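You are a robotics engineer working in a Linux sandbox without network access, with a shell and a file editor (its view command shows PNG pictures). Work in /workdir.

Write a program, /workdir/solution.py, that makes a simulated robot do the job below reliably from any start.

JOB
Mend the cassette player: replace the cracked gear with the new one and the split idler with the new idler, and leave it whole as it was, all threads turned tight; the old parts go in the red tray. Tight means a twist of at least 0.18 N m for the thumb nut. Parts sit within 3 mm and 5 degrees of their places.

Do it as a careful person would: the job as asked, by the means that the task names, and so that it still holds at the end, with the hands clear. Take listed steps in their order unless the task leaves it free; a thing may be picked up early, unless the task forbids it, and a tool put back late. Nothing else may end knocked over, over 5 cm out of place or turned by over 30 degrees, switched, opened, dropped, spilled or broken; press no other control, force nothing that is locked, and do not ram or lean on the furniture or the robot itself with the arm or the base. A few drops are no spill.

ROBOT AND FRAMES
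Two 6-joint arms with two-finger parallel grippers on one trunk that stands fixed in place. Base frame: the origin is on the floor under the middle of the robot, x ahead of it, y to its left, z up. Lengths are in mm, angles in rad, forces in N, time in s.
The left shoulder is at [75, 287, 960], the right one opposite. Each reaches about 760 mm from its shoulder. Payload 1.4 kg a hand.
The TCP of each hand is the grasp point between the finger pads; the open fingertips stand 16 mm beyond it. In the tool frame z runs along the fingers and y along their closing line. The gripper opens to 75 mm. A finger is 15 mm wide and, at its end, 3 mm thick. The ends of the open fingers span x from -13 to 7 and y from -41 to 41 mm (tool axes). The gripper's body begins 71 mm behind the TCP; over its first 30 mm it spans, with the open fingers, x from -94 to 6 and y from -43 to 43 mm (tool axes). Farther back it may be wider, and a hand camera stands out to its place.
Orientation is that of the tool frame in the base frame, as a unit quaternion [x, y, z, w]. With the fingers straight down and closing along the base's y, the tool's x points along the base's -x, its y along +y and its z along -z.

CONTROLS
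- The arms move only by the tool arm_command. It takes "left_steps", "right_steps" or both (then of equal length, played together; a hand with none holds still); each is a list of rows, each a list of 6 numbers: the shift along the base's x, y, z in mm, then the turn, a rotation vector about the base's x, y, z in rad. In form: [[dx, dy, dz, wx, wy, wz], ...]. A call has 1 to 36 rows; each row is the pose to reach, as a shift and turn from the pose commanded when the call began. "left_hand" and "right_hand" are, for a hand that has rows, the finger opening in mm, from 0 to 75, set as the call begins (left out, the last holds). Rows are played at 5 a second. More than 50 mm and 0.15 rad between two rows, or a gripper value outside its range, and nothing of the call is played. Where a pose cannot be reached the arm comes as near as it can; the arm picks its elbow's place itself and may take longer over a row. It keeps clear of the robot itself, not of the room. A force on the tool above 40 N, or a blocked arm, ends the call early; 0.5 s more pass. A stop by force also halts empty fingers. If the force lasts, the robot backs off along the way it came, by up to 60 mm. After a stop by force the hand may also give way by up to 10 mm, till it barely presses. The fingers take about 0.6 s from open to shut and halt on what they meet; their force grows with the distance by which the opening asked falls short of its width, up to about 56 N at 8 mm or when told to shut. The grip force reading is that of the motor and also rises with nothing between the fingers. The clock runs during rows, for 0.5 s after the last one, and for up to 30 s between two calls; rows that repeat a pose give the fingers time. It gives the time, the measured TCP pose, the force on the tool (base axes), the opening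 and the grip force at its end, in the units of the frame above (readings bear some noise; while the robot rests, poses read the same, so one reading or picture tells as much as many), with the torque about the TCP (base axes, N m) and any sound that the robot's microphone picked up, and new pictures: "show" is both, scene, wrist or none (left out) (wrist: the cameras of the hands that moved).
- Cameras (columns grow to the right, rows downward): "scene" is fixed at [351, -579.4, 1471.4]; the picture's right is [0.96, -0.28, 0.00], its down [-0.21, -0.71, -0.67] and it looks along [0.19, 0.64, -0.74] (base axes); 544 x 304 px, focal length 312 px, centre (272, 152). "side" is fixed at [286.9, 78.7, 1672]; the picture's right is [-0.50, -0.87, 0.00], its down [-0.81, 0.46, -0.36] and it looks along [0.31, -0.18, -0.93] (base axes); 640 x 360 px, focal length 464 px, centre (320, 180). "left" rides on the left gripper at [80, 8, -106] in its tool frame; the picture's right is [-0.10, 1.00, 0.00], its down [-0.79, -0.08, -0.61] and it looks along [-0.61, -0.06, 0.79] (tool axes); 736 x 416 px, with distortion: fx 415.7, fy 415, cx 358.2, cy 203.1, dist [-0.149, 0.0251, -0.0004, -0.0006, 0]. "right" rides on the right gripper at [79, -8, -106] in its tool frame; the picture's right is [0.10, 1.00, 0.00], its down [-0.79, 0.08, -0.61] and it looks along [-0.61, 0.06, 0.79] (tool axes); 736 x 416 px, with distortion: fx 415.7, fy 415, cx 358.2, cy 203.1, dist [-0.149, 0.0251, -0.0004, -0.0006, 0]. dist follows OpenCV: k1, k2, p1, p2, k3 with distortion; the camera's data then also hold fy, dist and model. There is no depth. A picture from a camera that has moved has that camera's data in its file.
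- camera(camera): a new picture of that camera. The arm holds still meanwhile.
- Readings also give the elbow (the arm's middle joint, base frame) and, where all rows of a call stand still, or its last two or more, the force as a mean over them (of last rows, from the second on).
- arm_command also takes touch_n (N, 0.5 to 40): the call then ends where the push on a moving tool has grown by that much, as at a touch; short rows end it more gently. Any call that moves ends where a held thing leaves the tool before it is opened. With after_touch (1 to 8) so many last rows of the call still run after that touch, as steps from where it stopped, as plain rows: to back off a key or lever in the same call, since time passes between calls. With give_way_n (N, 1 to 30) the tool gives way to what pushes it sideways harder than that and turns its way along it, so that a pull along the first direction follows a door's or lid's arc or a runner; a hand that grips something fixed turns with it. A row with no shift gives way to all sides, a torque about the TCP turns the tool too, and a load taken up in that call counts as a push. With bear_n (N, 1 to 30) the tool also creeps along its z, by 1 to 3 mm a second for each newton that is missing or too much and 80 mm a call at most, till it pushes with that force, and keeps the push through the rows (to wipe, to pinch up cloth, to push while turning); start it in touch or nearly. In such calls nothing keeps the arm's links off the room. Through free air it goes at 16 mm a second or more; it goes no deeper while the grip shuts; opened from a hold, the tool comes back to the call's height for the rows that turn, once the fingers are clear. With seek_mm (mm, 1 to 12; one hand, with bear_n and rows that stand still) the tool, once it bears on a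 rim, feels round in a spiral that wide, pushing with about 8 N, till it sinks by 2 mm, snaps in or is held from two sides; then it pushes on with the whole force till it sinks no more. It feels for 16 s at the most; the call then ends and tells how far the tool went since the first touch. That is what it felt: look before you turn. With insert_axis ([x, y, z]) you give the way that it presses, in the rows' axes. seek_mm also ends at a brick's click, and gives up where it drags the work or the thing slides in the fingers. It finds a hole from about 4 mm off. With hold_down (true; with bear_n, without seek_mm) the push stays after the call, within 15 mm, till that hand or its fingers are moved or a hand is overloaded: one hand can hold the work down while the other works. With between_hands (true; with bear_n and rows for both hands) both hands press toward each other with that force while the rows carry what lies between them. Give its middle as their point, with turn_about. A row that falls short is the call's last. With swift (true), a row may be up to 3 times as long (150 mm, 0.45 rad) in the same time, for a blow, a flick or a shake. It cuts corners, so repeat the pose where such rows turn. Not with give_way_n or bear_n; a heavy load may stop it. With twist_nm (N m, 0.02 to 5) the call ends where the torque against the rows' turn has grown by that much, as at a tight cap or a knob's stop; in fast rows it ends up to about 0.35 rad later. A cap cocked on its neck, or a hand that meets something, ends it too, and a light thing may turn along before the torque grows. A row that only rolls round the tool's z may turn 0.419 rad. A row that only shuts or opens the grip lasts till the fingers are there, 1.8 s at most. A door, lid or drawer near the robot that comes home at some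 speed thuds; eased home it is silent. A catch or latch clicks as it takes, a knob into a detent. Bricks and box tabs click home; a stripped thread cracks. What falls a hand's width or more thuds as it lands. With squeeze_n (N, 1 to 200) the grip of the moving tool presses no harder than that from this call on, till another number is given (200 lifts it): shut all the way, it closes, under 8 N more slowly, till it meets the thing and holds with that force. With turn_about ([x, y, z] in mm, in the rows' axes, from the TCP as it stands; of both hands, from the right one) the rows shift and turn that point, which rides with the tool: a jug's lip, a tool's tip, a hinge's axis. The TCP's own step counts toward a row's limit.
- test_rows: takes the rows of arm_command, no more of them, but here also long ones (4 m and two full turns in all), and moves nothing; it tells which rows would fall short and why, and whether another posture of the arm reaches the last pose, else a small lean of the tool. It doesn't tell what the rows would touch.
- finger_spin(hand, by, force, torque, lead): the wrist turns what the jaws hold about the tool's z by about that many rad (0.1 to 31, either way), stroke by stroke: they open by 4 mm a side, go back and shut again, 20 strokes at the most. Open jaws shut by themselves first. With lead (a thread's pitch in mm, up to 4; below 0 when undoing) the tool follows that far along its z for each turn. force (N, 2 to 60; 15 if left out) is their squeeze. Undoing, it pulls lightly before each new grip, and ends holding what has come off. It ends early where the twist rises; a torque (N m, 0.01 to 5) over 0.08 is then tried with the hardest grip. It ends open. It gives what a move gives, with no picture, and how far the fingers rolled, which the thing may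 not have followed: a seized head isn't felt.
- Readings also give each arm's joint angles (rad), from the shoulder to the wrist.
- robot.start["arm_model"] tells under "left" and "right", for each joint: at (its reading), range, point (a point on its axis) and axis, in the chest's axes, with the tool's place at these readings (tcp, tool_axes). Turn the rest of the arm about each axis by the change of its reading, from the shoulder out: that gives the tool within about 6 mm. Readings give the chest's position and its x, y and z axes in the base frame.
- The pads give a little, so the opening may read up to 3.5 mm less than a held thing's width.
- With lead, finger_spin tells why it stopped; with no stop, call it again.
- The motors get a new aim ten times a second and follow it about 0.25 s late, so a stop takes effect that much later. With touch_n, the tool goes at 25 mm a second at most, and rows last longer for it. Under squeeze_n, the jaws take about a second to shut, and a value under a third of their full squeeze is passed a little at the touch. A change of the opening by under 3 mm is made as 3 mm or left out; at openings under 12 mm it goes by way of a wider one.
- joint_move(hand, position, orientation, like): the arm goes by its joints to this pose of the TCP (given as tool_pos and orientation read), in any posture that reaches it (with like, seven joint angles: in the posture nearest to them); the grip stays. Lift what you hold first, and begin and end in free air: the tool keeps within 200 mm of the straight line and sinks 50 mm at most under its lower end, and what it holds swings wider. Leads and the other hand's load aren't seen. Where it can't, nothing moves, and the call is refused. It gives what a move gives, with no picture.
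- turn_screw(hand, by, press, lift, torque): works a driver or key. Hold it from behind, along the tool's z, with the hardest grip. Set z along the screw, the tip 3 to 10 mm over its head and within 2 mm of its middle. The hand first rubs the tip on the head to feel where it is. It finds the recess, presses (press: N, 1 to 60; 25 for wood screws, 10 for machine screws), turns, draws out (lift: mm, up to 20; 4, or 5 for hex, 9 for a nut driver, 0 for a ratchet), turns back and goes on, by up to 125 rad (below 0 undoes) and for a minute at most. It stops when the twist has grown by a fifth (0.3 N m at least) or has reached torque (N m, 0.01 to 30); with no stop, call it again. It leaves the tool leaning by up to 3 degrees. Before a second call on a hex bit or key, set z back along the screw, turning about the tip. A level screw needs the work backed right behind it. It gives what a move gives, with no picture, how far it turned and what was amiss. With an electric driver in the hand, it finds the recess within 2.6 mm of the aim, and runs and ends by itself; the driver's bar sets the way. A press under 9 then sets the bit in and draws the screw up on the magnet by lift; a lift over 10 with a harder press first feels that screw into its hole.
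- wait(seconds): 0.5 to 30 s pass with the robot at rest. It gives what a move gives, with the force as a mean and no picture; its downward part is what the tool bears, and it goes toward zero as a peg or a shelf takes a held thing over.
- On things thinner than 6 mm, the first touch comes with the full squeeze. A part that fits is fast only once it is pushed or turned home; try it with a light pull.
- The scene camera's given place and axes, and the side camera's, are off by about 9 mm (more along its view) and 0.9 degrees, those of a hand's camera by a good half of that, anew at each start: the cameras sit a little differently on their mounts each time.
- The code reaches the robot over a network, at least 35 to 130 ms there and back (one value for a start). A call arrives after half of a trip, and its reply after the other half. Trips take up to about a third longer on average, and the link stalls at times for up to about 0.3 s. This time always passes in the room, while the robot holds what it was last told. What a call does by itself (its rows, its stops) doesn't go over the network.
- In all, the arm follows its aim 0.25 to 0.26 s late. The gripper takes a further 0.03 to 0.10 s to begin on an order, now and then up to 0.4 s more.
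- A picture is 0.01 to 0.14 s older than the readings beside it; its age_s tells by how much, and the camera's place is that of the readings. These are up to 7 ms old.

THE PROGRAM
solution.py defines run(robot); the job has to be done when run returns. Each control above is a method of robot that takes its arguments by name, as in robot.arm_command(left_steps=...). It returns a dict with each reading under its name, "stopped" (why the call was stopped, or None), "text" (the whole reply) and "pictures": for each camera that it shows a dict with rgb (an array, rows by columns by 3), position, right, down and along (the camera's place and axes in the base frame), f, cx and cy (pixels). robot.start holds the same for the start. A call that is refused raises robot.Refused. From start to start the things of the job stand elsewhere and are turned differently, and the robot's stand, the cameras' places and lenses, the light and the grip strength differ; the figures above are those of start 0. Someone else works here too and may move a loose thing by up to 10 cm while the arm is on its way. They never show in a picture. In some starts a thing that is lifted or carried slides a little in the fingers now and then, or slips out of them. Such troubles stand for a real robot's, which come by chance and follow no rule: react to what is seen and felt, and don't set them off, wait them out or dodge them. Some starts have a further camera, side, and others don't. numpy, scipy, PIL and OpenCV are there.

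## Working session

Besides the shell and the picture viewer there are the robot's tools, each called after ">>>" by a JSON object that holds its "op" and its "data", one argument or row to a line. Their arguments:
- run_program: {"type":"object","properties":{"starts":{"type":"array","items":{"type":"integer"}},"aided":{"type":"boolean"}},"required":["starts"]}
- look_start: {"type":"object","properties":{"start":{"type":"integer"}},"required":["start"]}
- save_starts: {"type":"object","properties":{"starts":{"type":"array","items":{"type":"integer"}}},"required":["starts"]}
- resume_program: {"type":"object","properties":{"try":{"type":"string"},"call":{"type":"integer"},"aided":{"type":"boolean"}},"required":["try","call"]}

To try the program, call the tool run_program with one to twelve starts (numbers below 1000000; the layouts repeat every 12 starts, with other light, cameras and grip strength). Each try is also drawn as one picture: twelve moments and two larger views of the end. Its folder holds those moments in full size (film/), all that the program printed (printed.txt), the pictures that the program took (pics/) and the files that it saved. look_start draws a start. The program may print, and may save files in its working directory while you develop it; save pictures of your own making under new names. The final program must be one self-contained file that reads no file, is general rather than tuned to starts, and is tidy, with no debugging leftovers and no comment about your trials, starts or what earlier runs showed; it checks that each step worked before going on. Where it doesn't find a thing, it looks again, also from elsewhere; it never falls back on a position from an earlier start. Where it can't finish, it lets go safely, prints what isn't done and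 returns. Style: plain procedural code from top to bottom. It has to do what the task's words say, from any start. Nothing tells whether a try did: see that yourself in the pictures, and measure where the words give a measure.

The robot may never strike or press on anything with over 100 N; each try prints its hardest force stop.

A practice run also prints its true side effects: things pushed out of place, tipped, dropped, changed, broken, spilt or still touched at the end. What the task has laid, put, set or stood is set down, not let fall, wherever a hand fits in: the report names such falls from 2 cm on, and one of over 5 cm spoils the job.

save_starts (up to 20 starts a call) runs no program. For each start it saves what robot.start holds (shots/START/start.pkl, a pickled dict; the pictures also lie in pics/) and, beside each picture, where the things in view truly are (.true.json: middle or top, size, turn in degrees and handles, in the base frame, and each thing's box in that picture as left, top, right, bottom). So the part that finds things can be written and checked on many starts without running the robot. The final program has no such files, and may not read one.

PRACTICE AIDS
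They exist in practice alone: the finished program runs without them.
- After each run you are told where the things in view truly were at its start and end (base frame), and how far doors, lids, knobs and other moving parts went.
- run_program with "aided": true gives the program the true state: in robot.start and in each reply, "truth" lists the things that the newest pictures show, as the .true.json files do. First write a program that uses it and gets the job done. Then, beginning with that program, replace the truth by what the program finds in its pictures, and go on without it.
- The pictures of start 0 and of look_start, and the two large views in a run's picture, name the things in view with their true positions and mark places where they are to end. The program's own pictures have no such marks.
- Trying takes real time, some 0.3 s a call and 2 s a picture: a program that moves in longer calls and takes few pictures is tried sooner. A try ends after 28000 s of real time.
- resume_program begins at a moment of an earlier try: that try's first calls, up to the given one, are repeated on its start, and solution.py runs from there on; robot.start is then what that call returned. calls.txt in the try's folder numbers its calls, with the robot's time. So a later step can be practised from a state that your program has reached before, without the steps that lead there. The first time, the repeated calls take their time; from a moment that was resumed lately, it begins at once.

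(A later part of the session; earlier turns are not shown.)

```bash
cd /workdir; head -320 src2/c.py
```

```text
# ---------------------------------------------------------------- taking, laying down and fitting parts

def holding(part, pitch):
    """Pose of the tool that grips the part, in the part's frame."""
    return down([-part.along, 0, part.grip + 5.4 * np.sin(pitch)], 0, pitch) @ frame([0, 0, -16])


def obstacles(arm, part):
    """Rows of x, y, top and radius of what the hand has to keep off."""
    job, player = arm.job, arm.player
    groups = [(put(player, [[*p.seat[:2, 3], p.pin]]), 6 if p.threaded else 2) for p in job.nuts + job.old + [job.reel]]
    groups += [(put(raised(player, 4), [MOTOR]), 14), (box_rim(player, BODY, 30), 2)]
    groups += [(box_rim(t.pose, t.box - 3 * np.sign(t.box), t.height), 4) for t in job.trays.values()]
    groups += [(spine(p, pose_of(arm, p)), p.size / 2) for p in other_parts(job, part)]
    groups += [(at_height(job.clutter, TABLE + 80), 3)]
    return np.vstack([at_height(points, radius) for points, radius in groups])


def crowding(T, opening, around):
    """Above zero where the hand at pose T, taken as a set of balls, comes within 10 mm of an obstacle."""
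    finger = [[4, 1.5, 15, 2], [-4, 1.5, 15, 2], [-12, 2, 5, 2], [4, 2.5, 5, 3], [-20, 2, -4, 3], [3, 4, -4, 4],
              [-30, 3, -15, 4], [0, 6, -20, 6], [-16, 5, -20, 6], [-46, 6, -28, 6], [-2, 12, -40, 10]]
    finger += [[-64, 9, -42, 8]] + [[x, y, -60, 11] for x in range(-84, 0, 20) for y in (6, 22)]
    finger = np.add(finger, [0, opening / 2, 0, 0])
    balls = np.vstack([finger, finger * [1, -1, 1, 1], [[85, 0, -100, 25], [-70, 0, -96, 25]]])
    points = put(T, balls[:, :3])[:, None]
    beside = np.linalg.norm(points[..., :2] - around[:, :2], axis=2) - around[:, 3]
    room = np.maximum(beside, points[..., 2] - around[:, 2] + 2) - balls[:, 3:]
    return max(0, 10 - room.min()) ** 2 / 8


def strain(arm, T):
    """How awkward it is for the arm to be at T and over it."""
    cost = 0
    for pose in (T, high(T)):
        q, miss = solve(arm, pose)
        cost += 3 * miss + 20 * max(0, .75 - q[2]) + 30 * max(0, abs(q[3]) - 1.4)
        cost += 60 * max(0, abs(q[5]) - 1.8) + .15 * q[5] ** 2
    return cost


def spins(arm, part, place, hold, around, flip=0, turns=np.arange(-1.8, 1.81, .15)):
    """Cost and angle for each way to turn the hold about the part at place, best first; two unless it is round."""
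    if not part.round:
        ways = [(0, 0), (flip, np.pi)]
    else:
        ways = [(0, bearing(arm, place) - heading(place @ hold) + np.pi + turn) for turn in turns]
    poses = [spun(place, angle) @ hold for _, angle in ways]
    return sorted((extra + strain(arm, T) + crowding(T, part.size + 12, around), angle)
                  for (extra, angle), T in zip(ways, poses))


def choose_hold(arm, part, goal, pitches):
    """The hold that suits both the part's place and its goal; the bar is kept the same way round if it can be."""
    around, options = obstacles(arm, part), []
    for pitch in pitches:
        for cost, angle in spins(arm, part, pose_of(arm, part), holding(part, pitch), around)[:1 if part.round else 2]:
            hold = frame(turn=[0, 0, angle]) @ holding(part, pitch)
            options.append((cost + spins(arm, part, goal, hold, around, 4)[0][0] + 10 * pitch, hold))
    DEV.hold(arm, part, *min(options, key=lambda option: option[0]))  # dev
    return min(options, key=lambda option: option[0])[1]


def grip(arm, part, squeeze):
    fingers(arm, 0, squeeze_n=squeeze)
    if abs(width(arm) - part.size + 1) > 3:
        log('bad grip', part.name, where(arm))  # dev
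        fingers(arm, np.clip(width(arm) + 6, part.size + 12, 75))
        raise Surprise('part')


def let_go(arm, part):
    relax(arm)
    arm.part = None
    fingers(arm, part.size + (17 if part.threaded else 12))


def lift_off(arm, part):
    climb = 12 + (part.pin - part.seat[2, 3] - part.up) * part.fitted
    part.place = tool_pose(arm) @ arm.held
    arm.part, part.fitted, part.up, part.wrong = part, False, 0.0, []
    glide(arm, raised(tool_pose(arm), climb), 4)
    rise(arm)


def slide_clear(arm, part, hold):
    """Press the shut fingers on a loose part that they can't get around, and slide it to where it has more room."""
    job = arm.job
    relax(arm)
    glide(arm, raised(part.place @ hold, 45), 10)
    part.place = see_part(snap(arm), part, part.place, LYING)
    tray = next((t for t in job.trays.values() if box_distance(t.pose, t.box, part.place[:2, 3])[0] < 0), None)
    move = max((30 * np.array([np.cos(way), np.sin(way)]) for way in np.arange(8) * np.pi / 4),
               key=lambda move: room_at(job, part, spine(part, part.place)[:, :2] + move, tray).min())
    T = raised(part.place @ hold, part.solids[0]['z1'] - part.grip)
    fingers(arm, 0)
    settle(arm, raised(T, 12), 2)
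    if touch_down(arm, T, 6):
        play(arm, straight([*move, 0, 0, 0, 0], 8))
    log('   slid', move)  # dev


def close_on(arm, part, hold):
    """Go down on a part and grip it, feeling for the table if it lies there; gives its pose."""
    place = pose_of(arm, part)
    settle(arm, raised(place @ hold, 14), 1.3)
    on_table = place[2, 3] < TABLE + 14 and place[2, 2] > .99
    if on_table:
        felt = touch_down(arm, raised(place @ hold, -part.grip), 10)
        floor = put(tool_pose(arm), FINGER[1:3] * [1, 0, 1])[:, 2].min() + FLEX
        log('   floor', felt, '%.1f %.1f' % (floor - place[2, 3], floor - TABLE), lead(arm)[:3])  # dev
        if not felt or floor > place[2, 3] + 7:
            raise Surprise('part')
        place = raised(place, floor - place[2, 3])
        relax(arm, -3)
    if not on_table or part.grip > 3:
        settle(arm, place @ hold, 1.3)
    grip(arm, part, 25)
    return place


def take(arm, part, goal, pitches):
    """Pick a part up, from its pin or from where it lies, with a hold that also suits the goal."""
    use(arm)
    hold = choose_hold(arm, part, goal, pitches)
    travel(arm, high(pose_of(arm, part) @ hold), part.size + 14)
    for hover in (40, 20):
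        glide(arm, raised(pose_of(arm, part) @ hold, hover), 15)
        if part.fitted:
            see_part(look(arm), part, pose_of(arm, part), FLAT, [6])
        else:
            view = snap(arm)
            if part.threaded and hover == 40:
                see_lie(view, part)
            part.place = see_part(view, part, part.place, LYING)
    try:
        place = close_on(arm, part, hold)
    except Surprise:
        if not part.fitted and lies_flat(arm.job, part):
            slide_clear(arm, part, hold)
        raise
    view = look(arm) if part.fitted else snap(arm)
    arm.held = inv(tool_pose(arm)) @ see_part(view, part, pose_of(arm, part) if part.fitted else place, FLAT)
    log('   held', arm.held[:3, 3], where(arm))  # dev
    lift_off(arm, part)


def carry_over(arm, place, **choice):
    """Bring the held part high over place; gives place turned the way the part will come down."""
    hold = inv(arm.held)
    place = spun(place, spins(arm, arm.part, place, hold, obstacles(arm, arm.part), 4, **choice)[0][1])
    travel(arm, high(place @ hold))
    return place


def lay(arm, place, in_tray=False):
    """Set the held part down, by feel."""
    job, part = arm.job, arm.part
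    place = carry_over(arm, place)
    view = snap(arm)
    see_held(arm, view)
    if in_tray and not red_under(past_load(arm, view), part, place):
        raise Surprise('tray')
    T = place @ inv(arm.held)
    glide(arm, raised(T, 14), 15)
    settle(arm, raised(T, 10), 2.5)
    felt = touch_down(arm, T, 12)
    here = tool_pose(arm) @ arm.held
    log('lay', part.name, felt, gap(place, here)[:3], lead(arm)[:3], here[:3, 3])  # dev
    if not felt or here[2, 3] > place[2, 3] + 7:
        job.clutter = np.vstack([job.clutter, spine(part, place)[:, :2]])
        raise Surprise('tray' if in_tray else 'way')
    part.place, part.astray = level(here, here[2, 3]), False
    let_go(arm, part)
    rise(arm)


def thread_on(arm, depth, **choice):
    """Bring the held part down over its pin until it has slid on by depth.

    Where it catches, it is wiggled in light touch toward where the pin is seen, and then ever wider about that place.
    """
    part = arm.part
    seat = inv(arm.player) @ carry_over(arm, arm.player @ part.seat, **choice)
    mouth = raised(seat, part.pin - seat[2, 3])
    holes = [[-65, 0, 0], [65, 0, 0]] if part.along else [[0, 0, 0]]

    def aim(above, aside=(0, 0)):
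        return arm.player @ frame([*aside, above]) @ mouth @ inv(arm.held)

    def offset():  # dev
        return (put(inv(arm.player) @ tool_pose(arm) @ arm.held, holes) - put(mouth, holes)).ravel()  # dev
    for above, pace in ((22, 12), (8, 6)):
        glide(arm, aim(above), pace)
        see_held(arm, look(arm))
    settle(arm, aim(4), .6, 6, put(arm.held, holes))
    log('   hover', offset(), lead(arm)[:3], 'held', arm.held[:3, 3])  # dev
    aside = (0, 0)
    if DEV.miss: aside = DEV.miss; settle(arm, aim(4, aside), .6, 6, put(arm.held, holes))  # dev
    for attempt in range(24):
        if not touch_down(arm, aim(0, aside), depth):
            log('   on', offset(), lead(arm)[:3])  # dev
            return
        see_held(arm, look(arm))
        log('   CAUGHT', attempt, offset(), aside, lead(arm)[:3])  # dev
        if tool_pose(arm)[2, 3] > aim(-depth)[2, 3]:
            aside = .55 * np.sqrt(max(0, attempt - 2)) * np.array([np.cos(2.4 * attempt), np.sin(2.4 * attempt)])
            wiggle(arm, aim(0, aside))
    raise Trouble(f'the {part.name} would not go on')


def wiggle(arm, T):
    """Ease the push and move sideways toward T in small circles, which shake off the friction."""
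    move = gap(tool_pose(arm), T)
    move[2] = -2.5 - lead(arm)[2]
    angles = np.linspace(0, 4 * np.pi, 12)
    circles = np.c_[np.cos(angles), np.sin(angles), np.zeros((12, 4))] * np.linspace(3.5, 0, 12)[:, None]
    play(arm, move + circles)


def fit_on(arm):
    """Slide the held part home on its pin and look that it sits."""
    part = arm.part
    thread_on(arm, 6)
    touch_down(arm, raised(tool_pose(arm), -(inv(arm.player @ part.seat) @ tool_pose(arm) @ arm.held)[2, 3]), 6)
    log('   seated', (inv(arm.player @ part.seat) @ tool_pose(arm) @ arm.held)[:3, 3], lead(arm)[:3])  # dev
    part.fitted = True
    let_go(arm, part)
    part.place = arm.player @ part.seat
    glide(arm, raised(tool_pose(arm), 28), 6)
    if not sits(arm, part):
        raise Surprise('part')
    rise(arm)


# ---------------------------------------------------------------- thumb nuts

def on_nut(arm, nut, turn):
    """Tool pose that grips a nut on its stud, turned so against the arm's direction."""
    T = arm.player @ raised(nut.seat, nut.up)
    return frame(T[:3, 3], [0, 0, bearing(arm, T) + turn]) @ holding(nut, 0)


def stroke(arm, nut):
    """Least and greatest turn of the hand on a nut; both to one side if the arm would be stretched in between."""
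    least = next((turn for turn in (0, .6, .9, 1.2) if solve(arm, raised(on_nut(arm, nut, turn), 25))[1] < 1), 1.4)
    log('stroke', least)  # dev
    return (least, 2.05) if least else (-1.5, 1.5)


def swing(arm, nut, to, lift=0.0, **options):
    """Turn the hand about the nut's axis, to that angle against the arm's direction."""
    T, tool = pose_of(arm, nut), tool_pose(arm)
    by = to - ((heading(tool) - bearing(arm, T)) % (2 * np.pi) - np.pi)
    shares = np.linspace(0, 1, int(abs(by) / .125) + 2)
    return sweep(arm, [frame(T[:3, 3] + [0, 0, lift * s], [0, 0, by * s]) @ frame(-T[:3, 3]) @ tool for s in shares],
                 **options)


def reach_nut(arm, nut, turn):
    use(arm)
    travel(arm, high(on_nut(arm, nut, turn)), nut.size + 17)
    glide(arm, raised(on_nut(arm, nut, turn), 30), 15)
    look(arm)
    settle(arm, raised(on_nut(arm, nut, turn), 13), 2)


def grip_nut(arm, nut, turn):
    """Grip a nut on its stud; with all force if it is nearly down, which is what this gives."""
    nut.place = pose_of(arm, nut)
    if not sits(arm, nut):
        raise Surprise('part')
    settle(arm, on_nut(arm, nut, turn), 1.3)
    low = nut.up < LOW
    grip(arm, nut, FULL if low else 28)
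    return low


def unscrew(arm, nut):
    """Undo a nut with a light pull until it comes along, and lift it off."""
    least, most = stroke(arm, nut)
    reach_nut(arm, nut, most)
    for _ in np.arange(0, 75, most - least):
        swing(arm, nut, least)
        grip_nut(arm, nut, least)
        start = tool_pose(arm)
        arm.held = inv(start) @ pose_of(arm, nut)
        swing(arm, nut, most, 8)
        log('   undo rise %.1f' % (tool_pose(arm)[2, 3] - start[2, 3]), where(arm), DEV.nut(arm, nut))  # dev
        if nut.up > THREAD / 2 and tool_pose(arm)[2, 3] - start[2, 3] > 2.5:
            play(arm, straight([0, 0, 6, 0, 0, 0], 2))
            if tool_pose(arm)[2, 3] - start[2, 3] > 6:
                lift_off(arm, nut)
                return
        let_go(arm, nut)
    raise Trouble(f'the {nut.name} would not come off')


def start_thread(arm):
    """Set the held nut on its stud and give it a first turn under a light push."""
    nut = arm.part
    least, most = stroke(arm, nut)
    thread_on(arm, 2.5, turns=[most])
    touch_down(arm, tool_pose(arm), 6)
    log('   nut on', (inv(arm.player @ nut.seat) @ tool_pose(arm) @ arm.held)[:3, 3], lead(arm)[:3])  # dev
    nut.fitted, nut.up = True, THREAD
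    swing(arm, nut, least)
    let_go(arm, nut)
    rise(arm)


def do_up(arm, nut):
    """Run a nut down until it has twice withstood the tightening twist; False if it doesn't go down."""
    least, most = stroke(arm, nut)
    reach_nut(arm, nut, most)
    stops = 0
    for turned in np.arange(0, 84, most - least):
        low = grip_nut(arm, nut, most)
```

```bash
cd /workdir; tail -n +321 src2/c.py; cat src2/dev.py
```

```text
        reply = swing(arm, nut, least, -4 if nut.up > THREAD - 1 else -.5, twist_nm=TIGHT if low else .16)
        log('   do up', turned, 'up %.1f' % nut.up, bool(reply['stopped']), where(arm), DEV.nut(arm, nut))  # dev
        stops = stops + 1 if low and reply['stopped'] else 0
        let_go(arm, nut)
        if stops == 2 or nut.up > THREAD + 2 - .1 * turned:
            break
        swing(arm, nut, most)
    rise(arm)
    return stops == 2


def tipping(centre, yaw, pitch):
    """Tool pose with the fingertips on the table, on both sides of a nut."""
    return down([centre[0] + 4 * np.cos(yaw), centre[1] + 4 * np.sin(yaw), TABLE + 15], yaw, pitch)


def tipping_place(job, nut):
    """The arm, the spot on the table and the direction that leave the hand most room to tip a nut over."""
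    spots, options = table_grid(30), []
    for arm in holders(job, nut) or job.arms:
        around = obstacles(arm, nut)
        near = np.linalg.norm(spots - shoulder(arm), axis=1) < 470
        for spot in spots[near & (room_at(job, nut, spots) > 15)]:
            for yaw in np.arange(12) * np.pi / 6:
                poses = [tipping(spot, yaw, pitch) for pitch in TIPPING]
                cost = sum(crowding(T, 55, around) for T in poses) + .02 * np.linalg.norm(spot - nut.place[:2, 3])
                if cost < 60:
                    options.append((cost + sum(strain(arm, T) for T in poses), arm, spot, yaw))
    if not options:
        raise Trouble(f'there is no room to turn the {nut.name} over')
    log('tipping', len(options), [(o[0], o[1].side, o[2], o[3]) for o in [min(options, key=lambda option: option[0])]])  # dev
    return min(options, key=lambda option: option[0])[1:]


def tilt_to(arm, T):
    sweep(arm, [blend(tool_pose(arm), T, share) for share in np.linspace(0, 1, 15)])


def turn_over(job, nut):
    """Right a loose nut by quarter turns: from neck up onto its edge, and from its edge onto its neck."""
    arm, spot, yaw = tipping_place(job, nut)
    place = frame([*spot, TABLE], [0, 0, yaw])
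    fetch(arm, nut, place)
    lay(arm, place)
    back, forth = TIPPING
    travel(arm, high(tipping(spot, yaw, back)), 42)
    for hover in (45, 25):
        glide(arm, raised(tipping(nut.place[:2, 3], yaw, back), hover), 15)
        nut.place = see_part(snap(arm), nut, nut.place, LYING)
    centre = nut.place[:2, 3]
    for height in (5, 12.6) if nut.lie == 'neck up' else [12.6]:
        T = tipping(centre, yaw, back)
        settle(arm, raised(T, 12), 1.3)
        touch_down(arm, T, 10)
        relax(arm, -3)
        grip(arm, nut, 25)
        log('   tip grip', gap(T, tool_pose(arm)) * DEG, DEV.see(arm, nut))  # dev
        held = put(inv(tool_pose(arm)), [*centre, tool_pose(arm)[2, 3] - 15 + height])
        glide(arm, raised(T, 25), 8)
        T = tipping(centre, yaw, forth)
        tilt_to(arm, raised(T, 25))
        settle(arm, raised(T, 12), 2.5)
        touch_down(arm, T, 10)
        log('   tip down', gap(T, tool_pose(arm)) * DEG, DEV.see(arm, nut))  # dev
        let_go(arm, nut)
        log('   tip open', gap(T, tool_pose(arm)) * DEG, DEV.see(arm, nut))  # dev
        centre = put(tool_pose(arm), held)[:2]
        glide(arm, raised(tool_pose(arm), 12), 6)
        tilt_to(arm, raised(tipping(centre, yaw, back), 12))
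    rise(arm)
    shape_nut(nut, 'upright').place = frame([*centre, TABLE])


# ---------------------------------------------------------------- the steps of the job

def shift_player(job, target):
    """Take the closed player by its bridge bar and move it to target, just off the table."""
    def hold(yaw, pitch):
        return down([-33, 0, 50], yaw, pitch) @ frame([0, 0, -16])

    def cost(arm, yaw, pitch):
        poses = [blend(job.player, target, share) @ hold(yaw, pitch) for share in (0, .5, 1)]
        return sum(reach_cost(arm, raised(T, up)) for T in poses for up in (0, 60)) + 6 * abs(pitch)

    if apart(job.player, target) < 15:
        return
    ways = [(arm, yaw, pitch) for arm in job.arms for yaw in (0, np.pi) for pitch in np.arange(-.1, .55, .1)]
    arm, yaw, pitch = min(ways, key=lambda way: cost(*way))
    log('shift', arm.side, yaw, pitch, cost(arm, yaw, pitch), gap(job.player, target) * DEG)  # dev
    use(arm)
    travel(arm, high(arm.player @ hold(yaw, pitch)), 40)
    for hover, pace, lower in ((38, 15, 28), (8, 8, 0)):
        glide(arm, raised(arm.player @ hold(yaw, pitch), hover), pace)
        look(arm)
        settle(arm, raised(arm.player @ hold(yaw, pitch), lower), 1.5)
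    grip(arm, job.bar, 45)
    held, floor = inv(tool_pose(arm)) @ arm.player, tool_pose(arm)[2, 3]
    for step in range(14):
        for _ in range(10):
            if tool_pose(arm)[2, 3] < floor + 4 and lead(arm)[2] < 45:
                play(arm, [[0, 0, 5, 0, 0, 0]])
        view = snap(arm)
        arm.player = tool_pose(arm) @ held
        see_player(arm, view)
        job.player, held = level(arm.player), inv(tool_pose(arm)) @ arm.player
        log('  drag', gap(arm.player, target) * DEG, 'lead', lead(arm) * DEG, 'up %.1f q2 %.2f' % (tool_pose(arm)[2, 3] - floor, joints(arm)[2]), DEV.player())  # dev
        if apart(job.player, target) < 7 + step:
            break
        move = gap(job.player, target)
        share = 1 / max(1, np.linalg.norm(move[:2]) / (45 - .8 * min(35, np.linalg.norm(lead(arm)[:2]))),
                        abs(move[5]) / .25)
        sweep(arm, [blend(job.player, target, s) @ inv(job.player) @ tool_pose(arm) for s in np.linspace(0, share, 9)])
    relax(arm)
    log('  down %.1f' % (tool_pose(arm)[2, 3] - floor), lead(arm) * DEG, DEV.player())  # dev
    fingers(arm, 40)
    rise(arm)
    look(arm)
    place_player(job, arm.player)


def arm_for(job, part, other):
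    """The arm that holds the part, or else the one that best reaches both its seat and that other pose."""
    seat = job.player @ part.seat
    able = holders(job, part) or [arm for arm in job.arms if distance(arm, seat) < (480 if part.threaded else 520)]
    return min(able or [nearest_arm(job, seat)], key=lambda arm: max(distance(arm, seat), distance(arm, other)))


def fetch(arm, part, goal, upright=False):
    """Get the part into this hand; if it is too far off, the other hand first lays it within reach."""
    job, pitches = arm.job, np.arange(0, .65, .1)
    if arm.part is part:
        return
    helper = nearest_arm(job, pose_of(arm, part))
    if distance(arm, pose_of(arm, part)) > (490 if upright else 545) and (helper is not arm or upright):
        spot = free_spot(job, part, [helper, arm])
        take(helper, part, spot, pitches)
        lay(helper, spot)
    take(arm, part, goal, [0] if upright else pitches)


def prepare(job, _):
    """Calibrate both arms and find everything."""
    job.player = None
    views = survey(job.right) + survey(job.left)
    job.start = job.player
    map_table(job, views)
    tray = job.trays['blue'].pose
    for part in job.new:
        part.place = pick_out(job, views[-4:], part, tray[:3, 3])
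        if part.place is None:
            part.place = search(job, part, tray)


def park(job, part):
    """Take a part off the player and lay it on the table."""
    if all(nut.fitted and nut.up < LOW for nut in job.nuts):
        shift_player(job, work_place(job))
    arm = arm_for(job, part, job.player @ part.seat if part.fitted else part.place)
    spot = free_spot(job, part, [arm])
    if part.threaded and part.fitted:
        unscrew(arm, part)
    elif part.fitted or arm.part or not lies_flat(job, part):
        fetch(arm, part, spot)
    if arm.part:
        lay(arm, spot)


def scrap(job, part):
    """Lay an old part in the red tray."""
    tray = job.trays['red']
    arm, = holders(job, part) or [nearest_arm(job, tray.pose)]
    spot = free_spot(job, part, [arm], tray)
    fetch(arm, part, spot)
    lay(arm, spot, in_tray=True)


def mount(job, part):
    """Put a part in its place in the player, and tighten it if it is a nut."""
    if not part.fitted and not lies_flat(job, part):
        park(job, part)
    if part.lie != 'upright':
        turn_over(job, part)
    seat = job.player @ part.seat
    arm = arm_for(job, part, seat if part.fitted else part.place)
    if not part.fitted:
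        fetch(arm, part, seat, upright=part.threaded)
        if part.threaded:
            start_thread(arm)
        else:
            fit_on(arm)
    if part.threaded and not do_up(arm, part):
        unscrew(arm, part)
        raise Surprise('way')


def check_scrap(job, part):
    """Look that an old part lies in the red tray, and lay it there again if it doesn't."""
    view = look_at(nearest_arm(job, part.place), part.place[:3, 3], 0, -.1, 240)
    part.place = see_part(view, part, part.place, LYING)
    rgb, seen, _ = top_view(view, part.place[:3, 3], (part.size / 2 + 15,) * 2, 2.0)
    tray = job.trays['red']
    log('check', part.name, coloured(rgb, 'red')[seen].sum() / seen.sum(), box_distance(tray.pose, tray.box, part.place[:2, 3]))  # dev
    if coloured(rgb, 'red')[seen].sum() < .3 * seen.sum() or box_distance(tray.pose, tray.box, part.place[:2, 3]) > 0:
        job.trays['red'] = find_tray(job, 'red')
        scrap(job, part)
        raise Surprise('way')


def put_back(job, _):
    """Move the player back to about where it stood, if that place is still free."""
    away = apart(job.player, job.start)
    target = blend(job.start, job.player, 22 / max(away, 22))
    if away > 40 and elbow_room(job, box_rim(target, BODY)).min() > -5:
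        shift_player(job, target)


def free_hand(arm):
    """Stop pushing, let go of anything but a loose part, and go straight up."""
    if arm.part and (arm.part.fitted or width(arm) < arm.part.size - 6):
        arm.part.place, arm.part = tool_pose(arm) @ arm.held, None
    relax(arm)
    if arm.shut and not arm.part and width(arm) > 3:
        fingers(arm, min(75, width(arm) + 14))
    rise(arm)


def recover(job, part, what):
    """After a surprise, free the hand and find again what was not as expected."""
    arm = job.busy
    log('SURPRISE', what, where(arm) if arm.player is not None else '', DEV.truth(part))  # dev
    free_hand(arm)
    if job.start is None or what == 'lie':
        return
    if what == 'tray':
        job.trays['red'] = find_tray(job, 'red', arm)
    elif what == 'player' or part is None:
        place_player(job, find_player(arm)[0])
    elif not arm.part:
        last, seat = pose_of(arm, part), job.player @ part.seat
        taken = any(p.fitted and np.allclose(p.seat, part.seat) for p in other_parts(job, part))
        if not taken and np.linalg.norm(last[:2, 3] - seat[:2, 3]) < 30:
            part.place = last
            look_at(nearest_arm(job, seat), seat[:3, 3], 0, 0, 190)
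            if sits(job.busy, part):
                return
        part.fitted = False
        part.place = search(job, part, last)


def persist(job, step, part):
    """Do a step, and after each surprise recover and do it again."""
    what = None
    for _ in range(14):
        try:
            if what:
                recover(job, part, what)
            return step(job, part)
        except Surprise as surprise:
            what = surprise.args[0]
    raise Trouble(f'the {what} was again and again not as expected')


def withdraw(job):
    """Set down whatever is still held and take both hands away."""
    for _ in range(3):
        try:
            arm = job.busy
            free_hand(arm)
            if arm.part:
                lay(arm, free_spot(job, arm.part, [arm]))
            for arm in job.arms:
                home(arm)
            return
        except Surprise:
            continue


def new_job(robot):
    job = SimpleNamespace(robot=robot, reply=robot.start, player=None, start=None, trays={})
    DEV.job = job  # dev
    job.left, job.right = job.arms = [new_arm(job, side) for side in ('left', 'right')]
    job.busy = job.right
    describe_player(job)
    return job


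def run(robot):
    job = new_job(robot)
    steps = [('find the things', prepare, None)]
    steps += [(f'take off the {part.name}', park, part) for part in job.nuts + [job.bar, job.reel]]
    for old, new in zip(job.old, job.new):
        steps += [(f'put the {old.name} in the red tray', scrap, old), (f'fit the {new.name}', mount, new)]
    steps += [(f'put back the {part.name}', mount, part) for part in [job.reel, job.bar]]
    steps += [(f'screw the {nut.name} on tight', mount, nut) for nut in job.nuts]
    steps += [(f'check the {part.name} in the red tray', check_scrap, part) for part in job.old]
    steps += [('move the player back', put_back, None)]
    for index, (_, step, part) in enumerate(steps):
        try:
            persist(job, step, part)
        except Trouble as trouble:
            print(f'Stopped: {trouble}. Not done:', '; '.join(text for text, _, _ in steps[index:]) + '.')
            break
    withdraw(job)


import pickle, traceback
np.set_printoptions(precision=1, suppress=True, linewidth=190)
DEG = np.array([1, 1, 1, 57.3, 57.3, 57.3])
DEV = SimpleNamespace(job=None, n=0, kept=[], fits=[], dbg=None, room={}, calls=0, step=0, skip=0, quiet=False, miss=None)
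def log(*a):
    if DEV.job is None or DEV.quiet:
        return print(*a)
    with open('log.txt', 'a') as f:
        print('%4.0f #%d' % (DEV.job.reply['t'], DEV.n), *a, file=f)
def _draw(label, dbg=None):
    dbg = dbg or DEV.dbg
    if dbg is None or DEV.job is None or DEV.quiet: return
    pic, uv, w = dbg
    DEV.n += 1
    im = (255 * (pic['rgb'][:, :, ::-1] / 255.) ** .7).astype(np.uint8)
    for p, x in zip(uv, w):
        cv2.circle(im, tuple((p + .5).astype(int).tolist()), 1, (0, 255, 0) if x > .4 else (0, 0, 255), -1)
    cv2.putText(im, '%s t=%.0f' % (label, DEV.job.reply['t']), (200, 400), 0, .6, (0, 255, 255), 1)
    cv2.imwrite('d%03d.jpg' % DEV.n, im)
def _best(name):
    fits, DEV.fits = DEV.fits, []
    if not fits: return log('   see', name, 'nothing')
    q, dbg, g = max(fits, key=lambda f: f[0])
    _draw('%s %.2f' % (name, q), dbg)
    log('   see', name, ' '.join('%.2f' % f[0] for f in fits[:12]), g * DEG[:len(g)])
def _keep(arm, pic):
    job = arm.job
    DEV.kept.append(dict(side=arm.side, n=DEV.n, pic={k: (cv2.imencode('.png', v)[1] if k == 'rgb' else v) for k, v in pic.items()}, tool=tool_pose(arm), mount=arm.mount, width=width(arm), player=arm.player, t=job.reply['t'], truth=job.reply.get('truth'), held=arm.held, part=arm.part and arm.part.name, parts=[(p.name, p.fitted, p.up, p.place) for p in job.parts]))
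def _said():
    DEV.calls += 1
    r = DEV.job.reply
    s = ' | '.join(l for l in r['text'].split('\n') if l and not l.startswith(('left_', 'right_', 'chest', 't:', 'left joints', 'right joints')) and 'picture' not in l)
    if s or r['stopped']: log('SAID', s)
def _spot(part, arms, cost, T):
    log('spot', part.name, T[:2, 3], 'yaw %.1f room %.0f cost %.0f' % (heading(T), DEV.room[cost], cost), [int(distance(a, T)) for a in arms])
def _hold(arm, part, cost, hold):
    T = pose_of(arm, part) @ hold
    log('take', part.name, arm.side, 'pitch %.1f cost %.1f d %.0f turn %.1f' % (np.arccos(-hold[2, 2]), cost, distance(arm, T), (heading(T) - bearing(arm, T)) % (2 * np.pi) - np.pi))
def _nut(arm, nut):
    c = [t for t in DEV.job.reply.get('truth') or [] if t['name'] == 'thumb nut']
    if not c: return ''
    t = min(c, key=lambda t: np.linalg.norm(np.array(t['centre']) - tool_pose(arm)[:3, 3]))
    return 'TRUE %s %s' % (t['centre'][2], t['yaw'])
def _truth(part):
    return [(t['name'], t['centre'], t['yaw'], t['tilt']) for t in DEV.job.reply.get('truth') or [] if part and t['name'].split()[-1] == part.name.split()[-1]]
def _player():
    return [(t['centre'], t['yaw'], t['tilt']) for t in DEV.job.reply.get('truth') or [] if t['name'] == 'cassette player']
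DEV.player = _player
def _see(arm, part):
    snap(arm)
    DEV.draw('dev', (DEV.job.reply['pictures'][arm.side], [], []))
    c = [t for t in DEV.job.reply.get('truth') or [] if t['name'].split()[-1] == part.name.split()[-1]]
    t = min(c, key=lambda t: np.linalg.norm(np.array(t['centre']) - tool_pose(arm)[:3, 3]), default=None)
    return t and (t['centre'], t['tilt'])
DEV.see = _see
def _flush():
    log('     steps', *DEV.steps)
    DEV.steps = []
DEV.steps, DEV.flush = [], _flush
DEV.draw, DEV.best, DEV.keep, DEV.said, DEV.spot, DEV.hold, DEV.nut, DEV.truth = _draw, _best, _keep, _said, _spot, _hold, _nut, _truth
def where(arm):
    T = inv(arm.player) @ tool_pose(arm)
    r = arm.job.reply
    return 'tip %s ax %s yaw %.0f q2 %.2f q5 %.2f w %.1f F %s Mz %s lead %s' % (put(T, [0, 0, 16]), np.degrees(T[:2, 2]), np.degrees(np.arctan2(-T[1, 0], -T[0, 0])), joints(arm)[2], joints(arm)[5], width(arm), r[arm.side + '_contact_force'], r[arm.side + '_ft_torque'][2], lead(arm) * DEG)

_persist, _new_job, _run = persist, new_job, run
def persist(job, step, part):
    k = DEV.step
    DEV.step += 1
    if k < DEV.skip: return
    log('=== step', k, step.__name__, part and part.name, 'call', DEV.calls)
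    robot, job.robot = job.robot, None
    pickle.dump((job, k, DEV.calls, DEV.n), open('ck%d.pkl' % k, 'wb'))
    job.robot = robot
    try:
        return _persist(job, step, part)
    except Trouble as t:
        log('TROUBLE', t)
        raise
def new_job(robot):
    if robot.start['t'] < 1:
        return _new_job(robot)
    job, DEV.skip, DEV.calls, DEV.n = pickle.load(open(open('/workdir/resume.txt').read().strip(), 'rb'))
    job.robot, job.reply, DEV.job = robot, robot.start, job
    fresh = SimpleNamespace()
    describe_player(fresh)
    job.deck = fresh.deck
    for p, q in zip(job.parts, fresh.parts):
        p.__dict__.update({k: v for k, v in q.__dict__.items() if k not in ('up', 'fitted', 'place', 'wrong')})
    for arm in job.arms:
        if arm.span[2, 0] < .5: arm.span[2, 0], arm.span[3] = .55, .97 * arm.span[3]
    return job
def run(robot):
    import time
    t0 = time.process_time()
    try:
        _run(robot)
    finally:
        log('END cpu %.0f calls %d pics %d' % (time.process_time() - t0, DEV.calls, len(DEV.kept)))
        pickle.dump(DEV.kept, open('kept.pkl', 'wb'))
```

View /workdir/runs/048_start103/film.png

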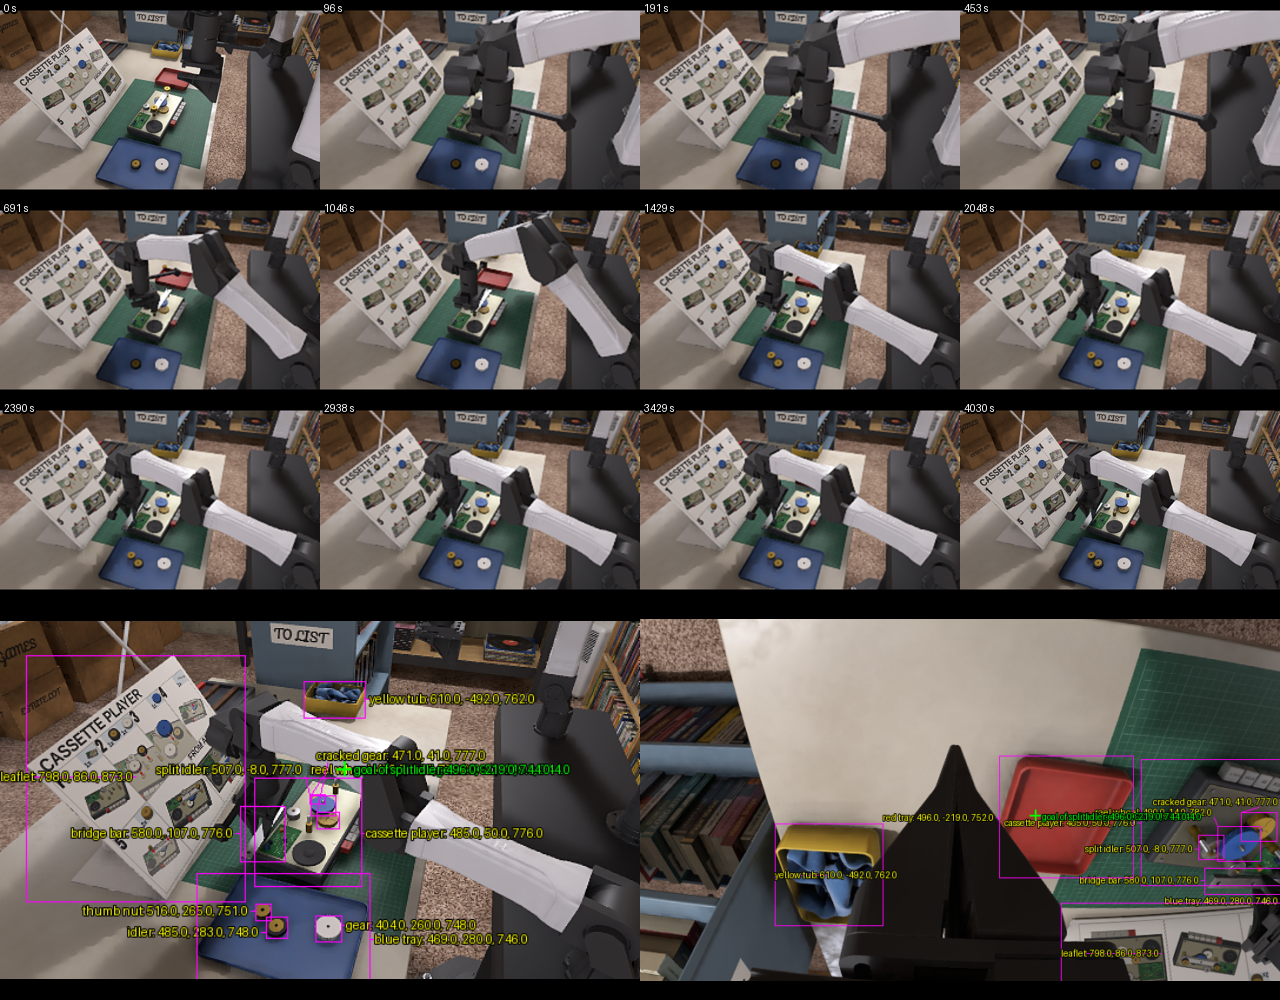

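```bash
cd /workdir; wc -l runs/048_start103/calls.txt; head -5 runs/048_start103/calls.txt; grep -n -i "stop\|refus" runs/048_start103/calls.txt | head -20; ls runs/048_start103/pics | head; ls runs/048_start103/pics | wc -l; cat b.sh; cat sumr.sh; ./b.sh
```

```text
3708 runs/048_start103/calls.txt
1 1.8 s arm_command
2 3.4 s arm_command
3 4.4 s arm_command
4 6.5 s arm_command
5 7.5 s arm_command
000_left.json
000_left.png
000_right.json
000_right.png
000_scene.json
000_scene.png
000_side.json
000_side.png
003_right.json
003_right.png
306
#!/bin/bash
cd /workdir/src2
if [ "$1" = final ]; then cat a.py b.py c.py | grep -v '  # dev$' > ../solution.py; else cat a.py b.py c.py dev.py "$@" > ../solution.py; fi
python3 -c "import ast;ast.parse(open('../solution.py').read())"
#!/bin/bash
for d in $(ls -d /workdir/runs/$1_start* | sort -t t -k3 -n); do echo "--- $(basename $d) $(head -c 70 $d/printed.txt | head -1)"; awk '/=== step/{st=$5} /CAUGHT/{c[st]++} /SURPRISE/{s=s" ["$1" "$2" s"st" "$4"]"} /left the tool/{s=s" [LEFT s"st"]"} /REFUSED/{s=s" [REF]"} /BIG LEAD/{s=s" [LEAD]"} /SETTLE/{s=s" [SETTLE s"st"]"} /   slid/{s=s" [SLID]"} / floor /{if($5>2.5||$5<-2.5)s=s" [floor s"st" "$5"]"} / stroke /{if($4>0)s=s" [stroke "$4"]"} END{for(k in c)s=s" caught s"k":"c[k]; print s}' $d/log.txt | cut -c1-400; done
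```

>>> {"op": "run_program", "data": {
  "starts": [103],
  "aided": true
}}

```text
start 103: the program ran to its end; ended at 1664 s after 1272 calls; force stops 1, the hardest at 40 N; side effects: none; picture: runs/049_start103/film.png
truly, at the start (base frame, mm): cassette player middle [487.0, 50.0, 776.0], turned -96.0 degrees; gear middle [410.0, 265.0, 748.0], turned -90.0 degrees; idler middle [491.0, 288.0, 748.0], turned -20.0 degrees; reel wheel middle [492.0, 14.0, 782.0], turned -96.0 degrees; bridge bar middle [492.0, 14.0, 797.0], turned -96.0 degrees; thumb nut middle [499.0, 79.0, 808.0], turned -96.0 degrees; thumb nut middle [485.0, -51.0, 808.0], turned -96.0 degrees; cracked gear middle [473.0, 40.0, 777.0], turned -96.0 degrees; split idler middle [510.0, -9.0, 777.0], turned -96.0 degrees; deck scrap top [496.0, -219.0, 744.0], turned -95.0 degrees; blue tray middle [475.0, 285.0, 746.0], turned -90.0 degrees; red tray middle [496.0, -219.0, 752.0], turned -95.0 degrees
truly, at the end (base frame, mm): 
Stopped: the bridge bar was not found. Not done: take off the bridge bar; take off the reel wheel; put the cracked gear in the red tray; fit the new gear; put the split idler in the red tray; fit the new idler; put back the reel wheel; put back the bridge bar; screw the outer thumb nut on tight; screw the inner thumb nut on tight; check the cracked gear in the red tray; check the split idler in the red tray; move the player back.
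```

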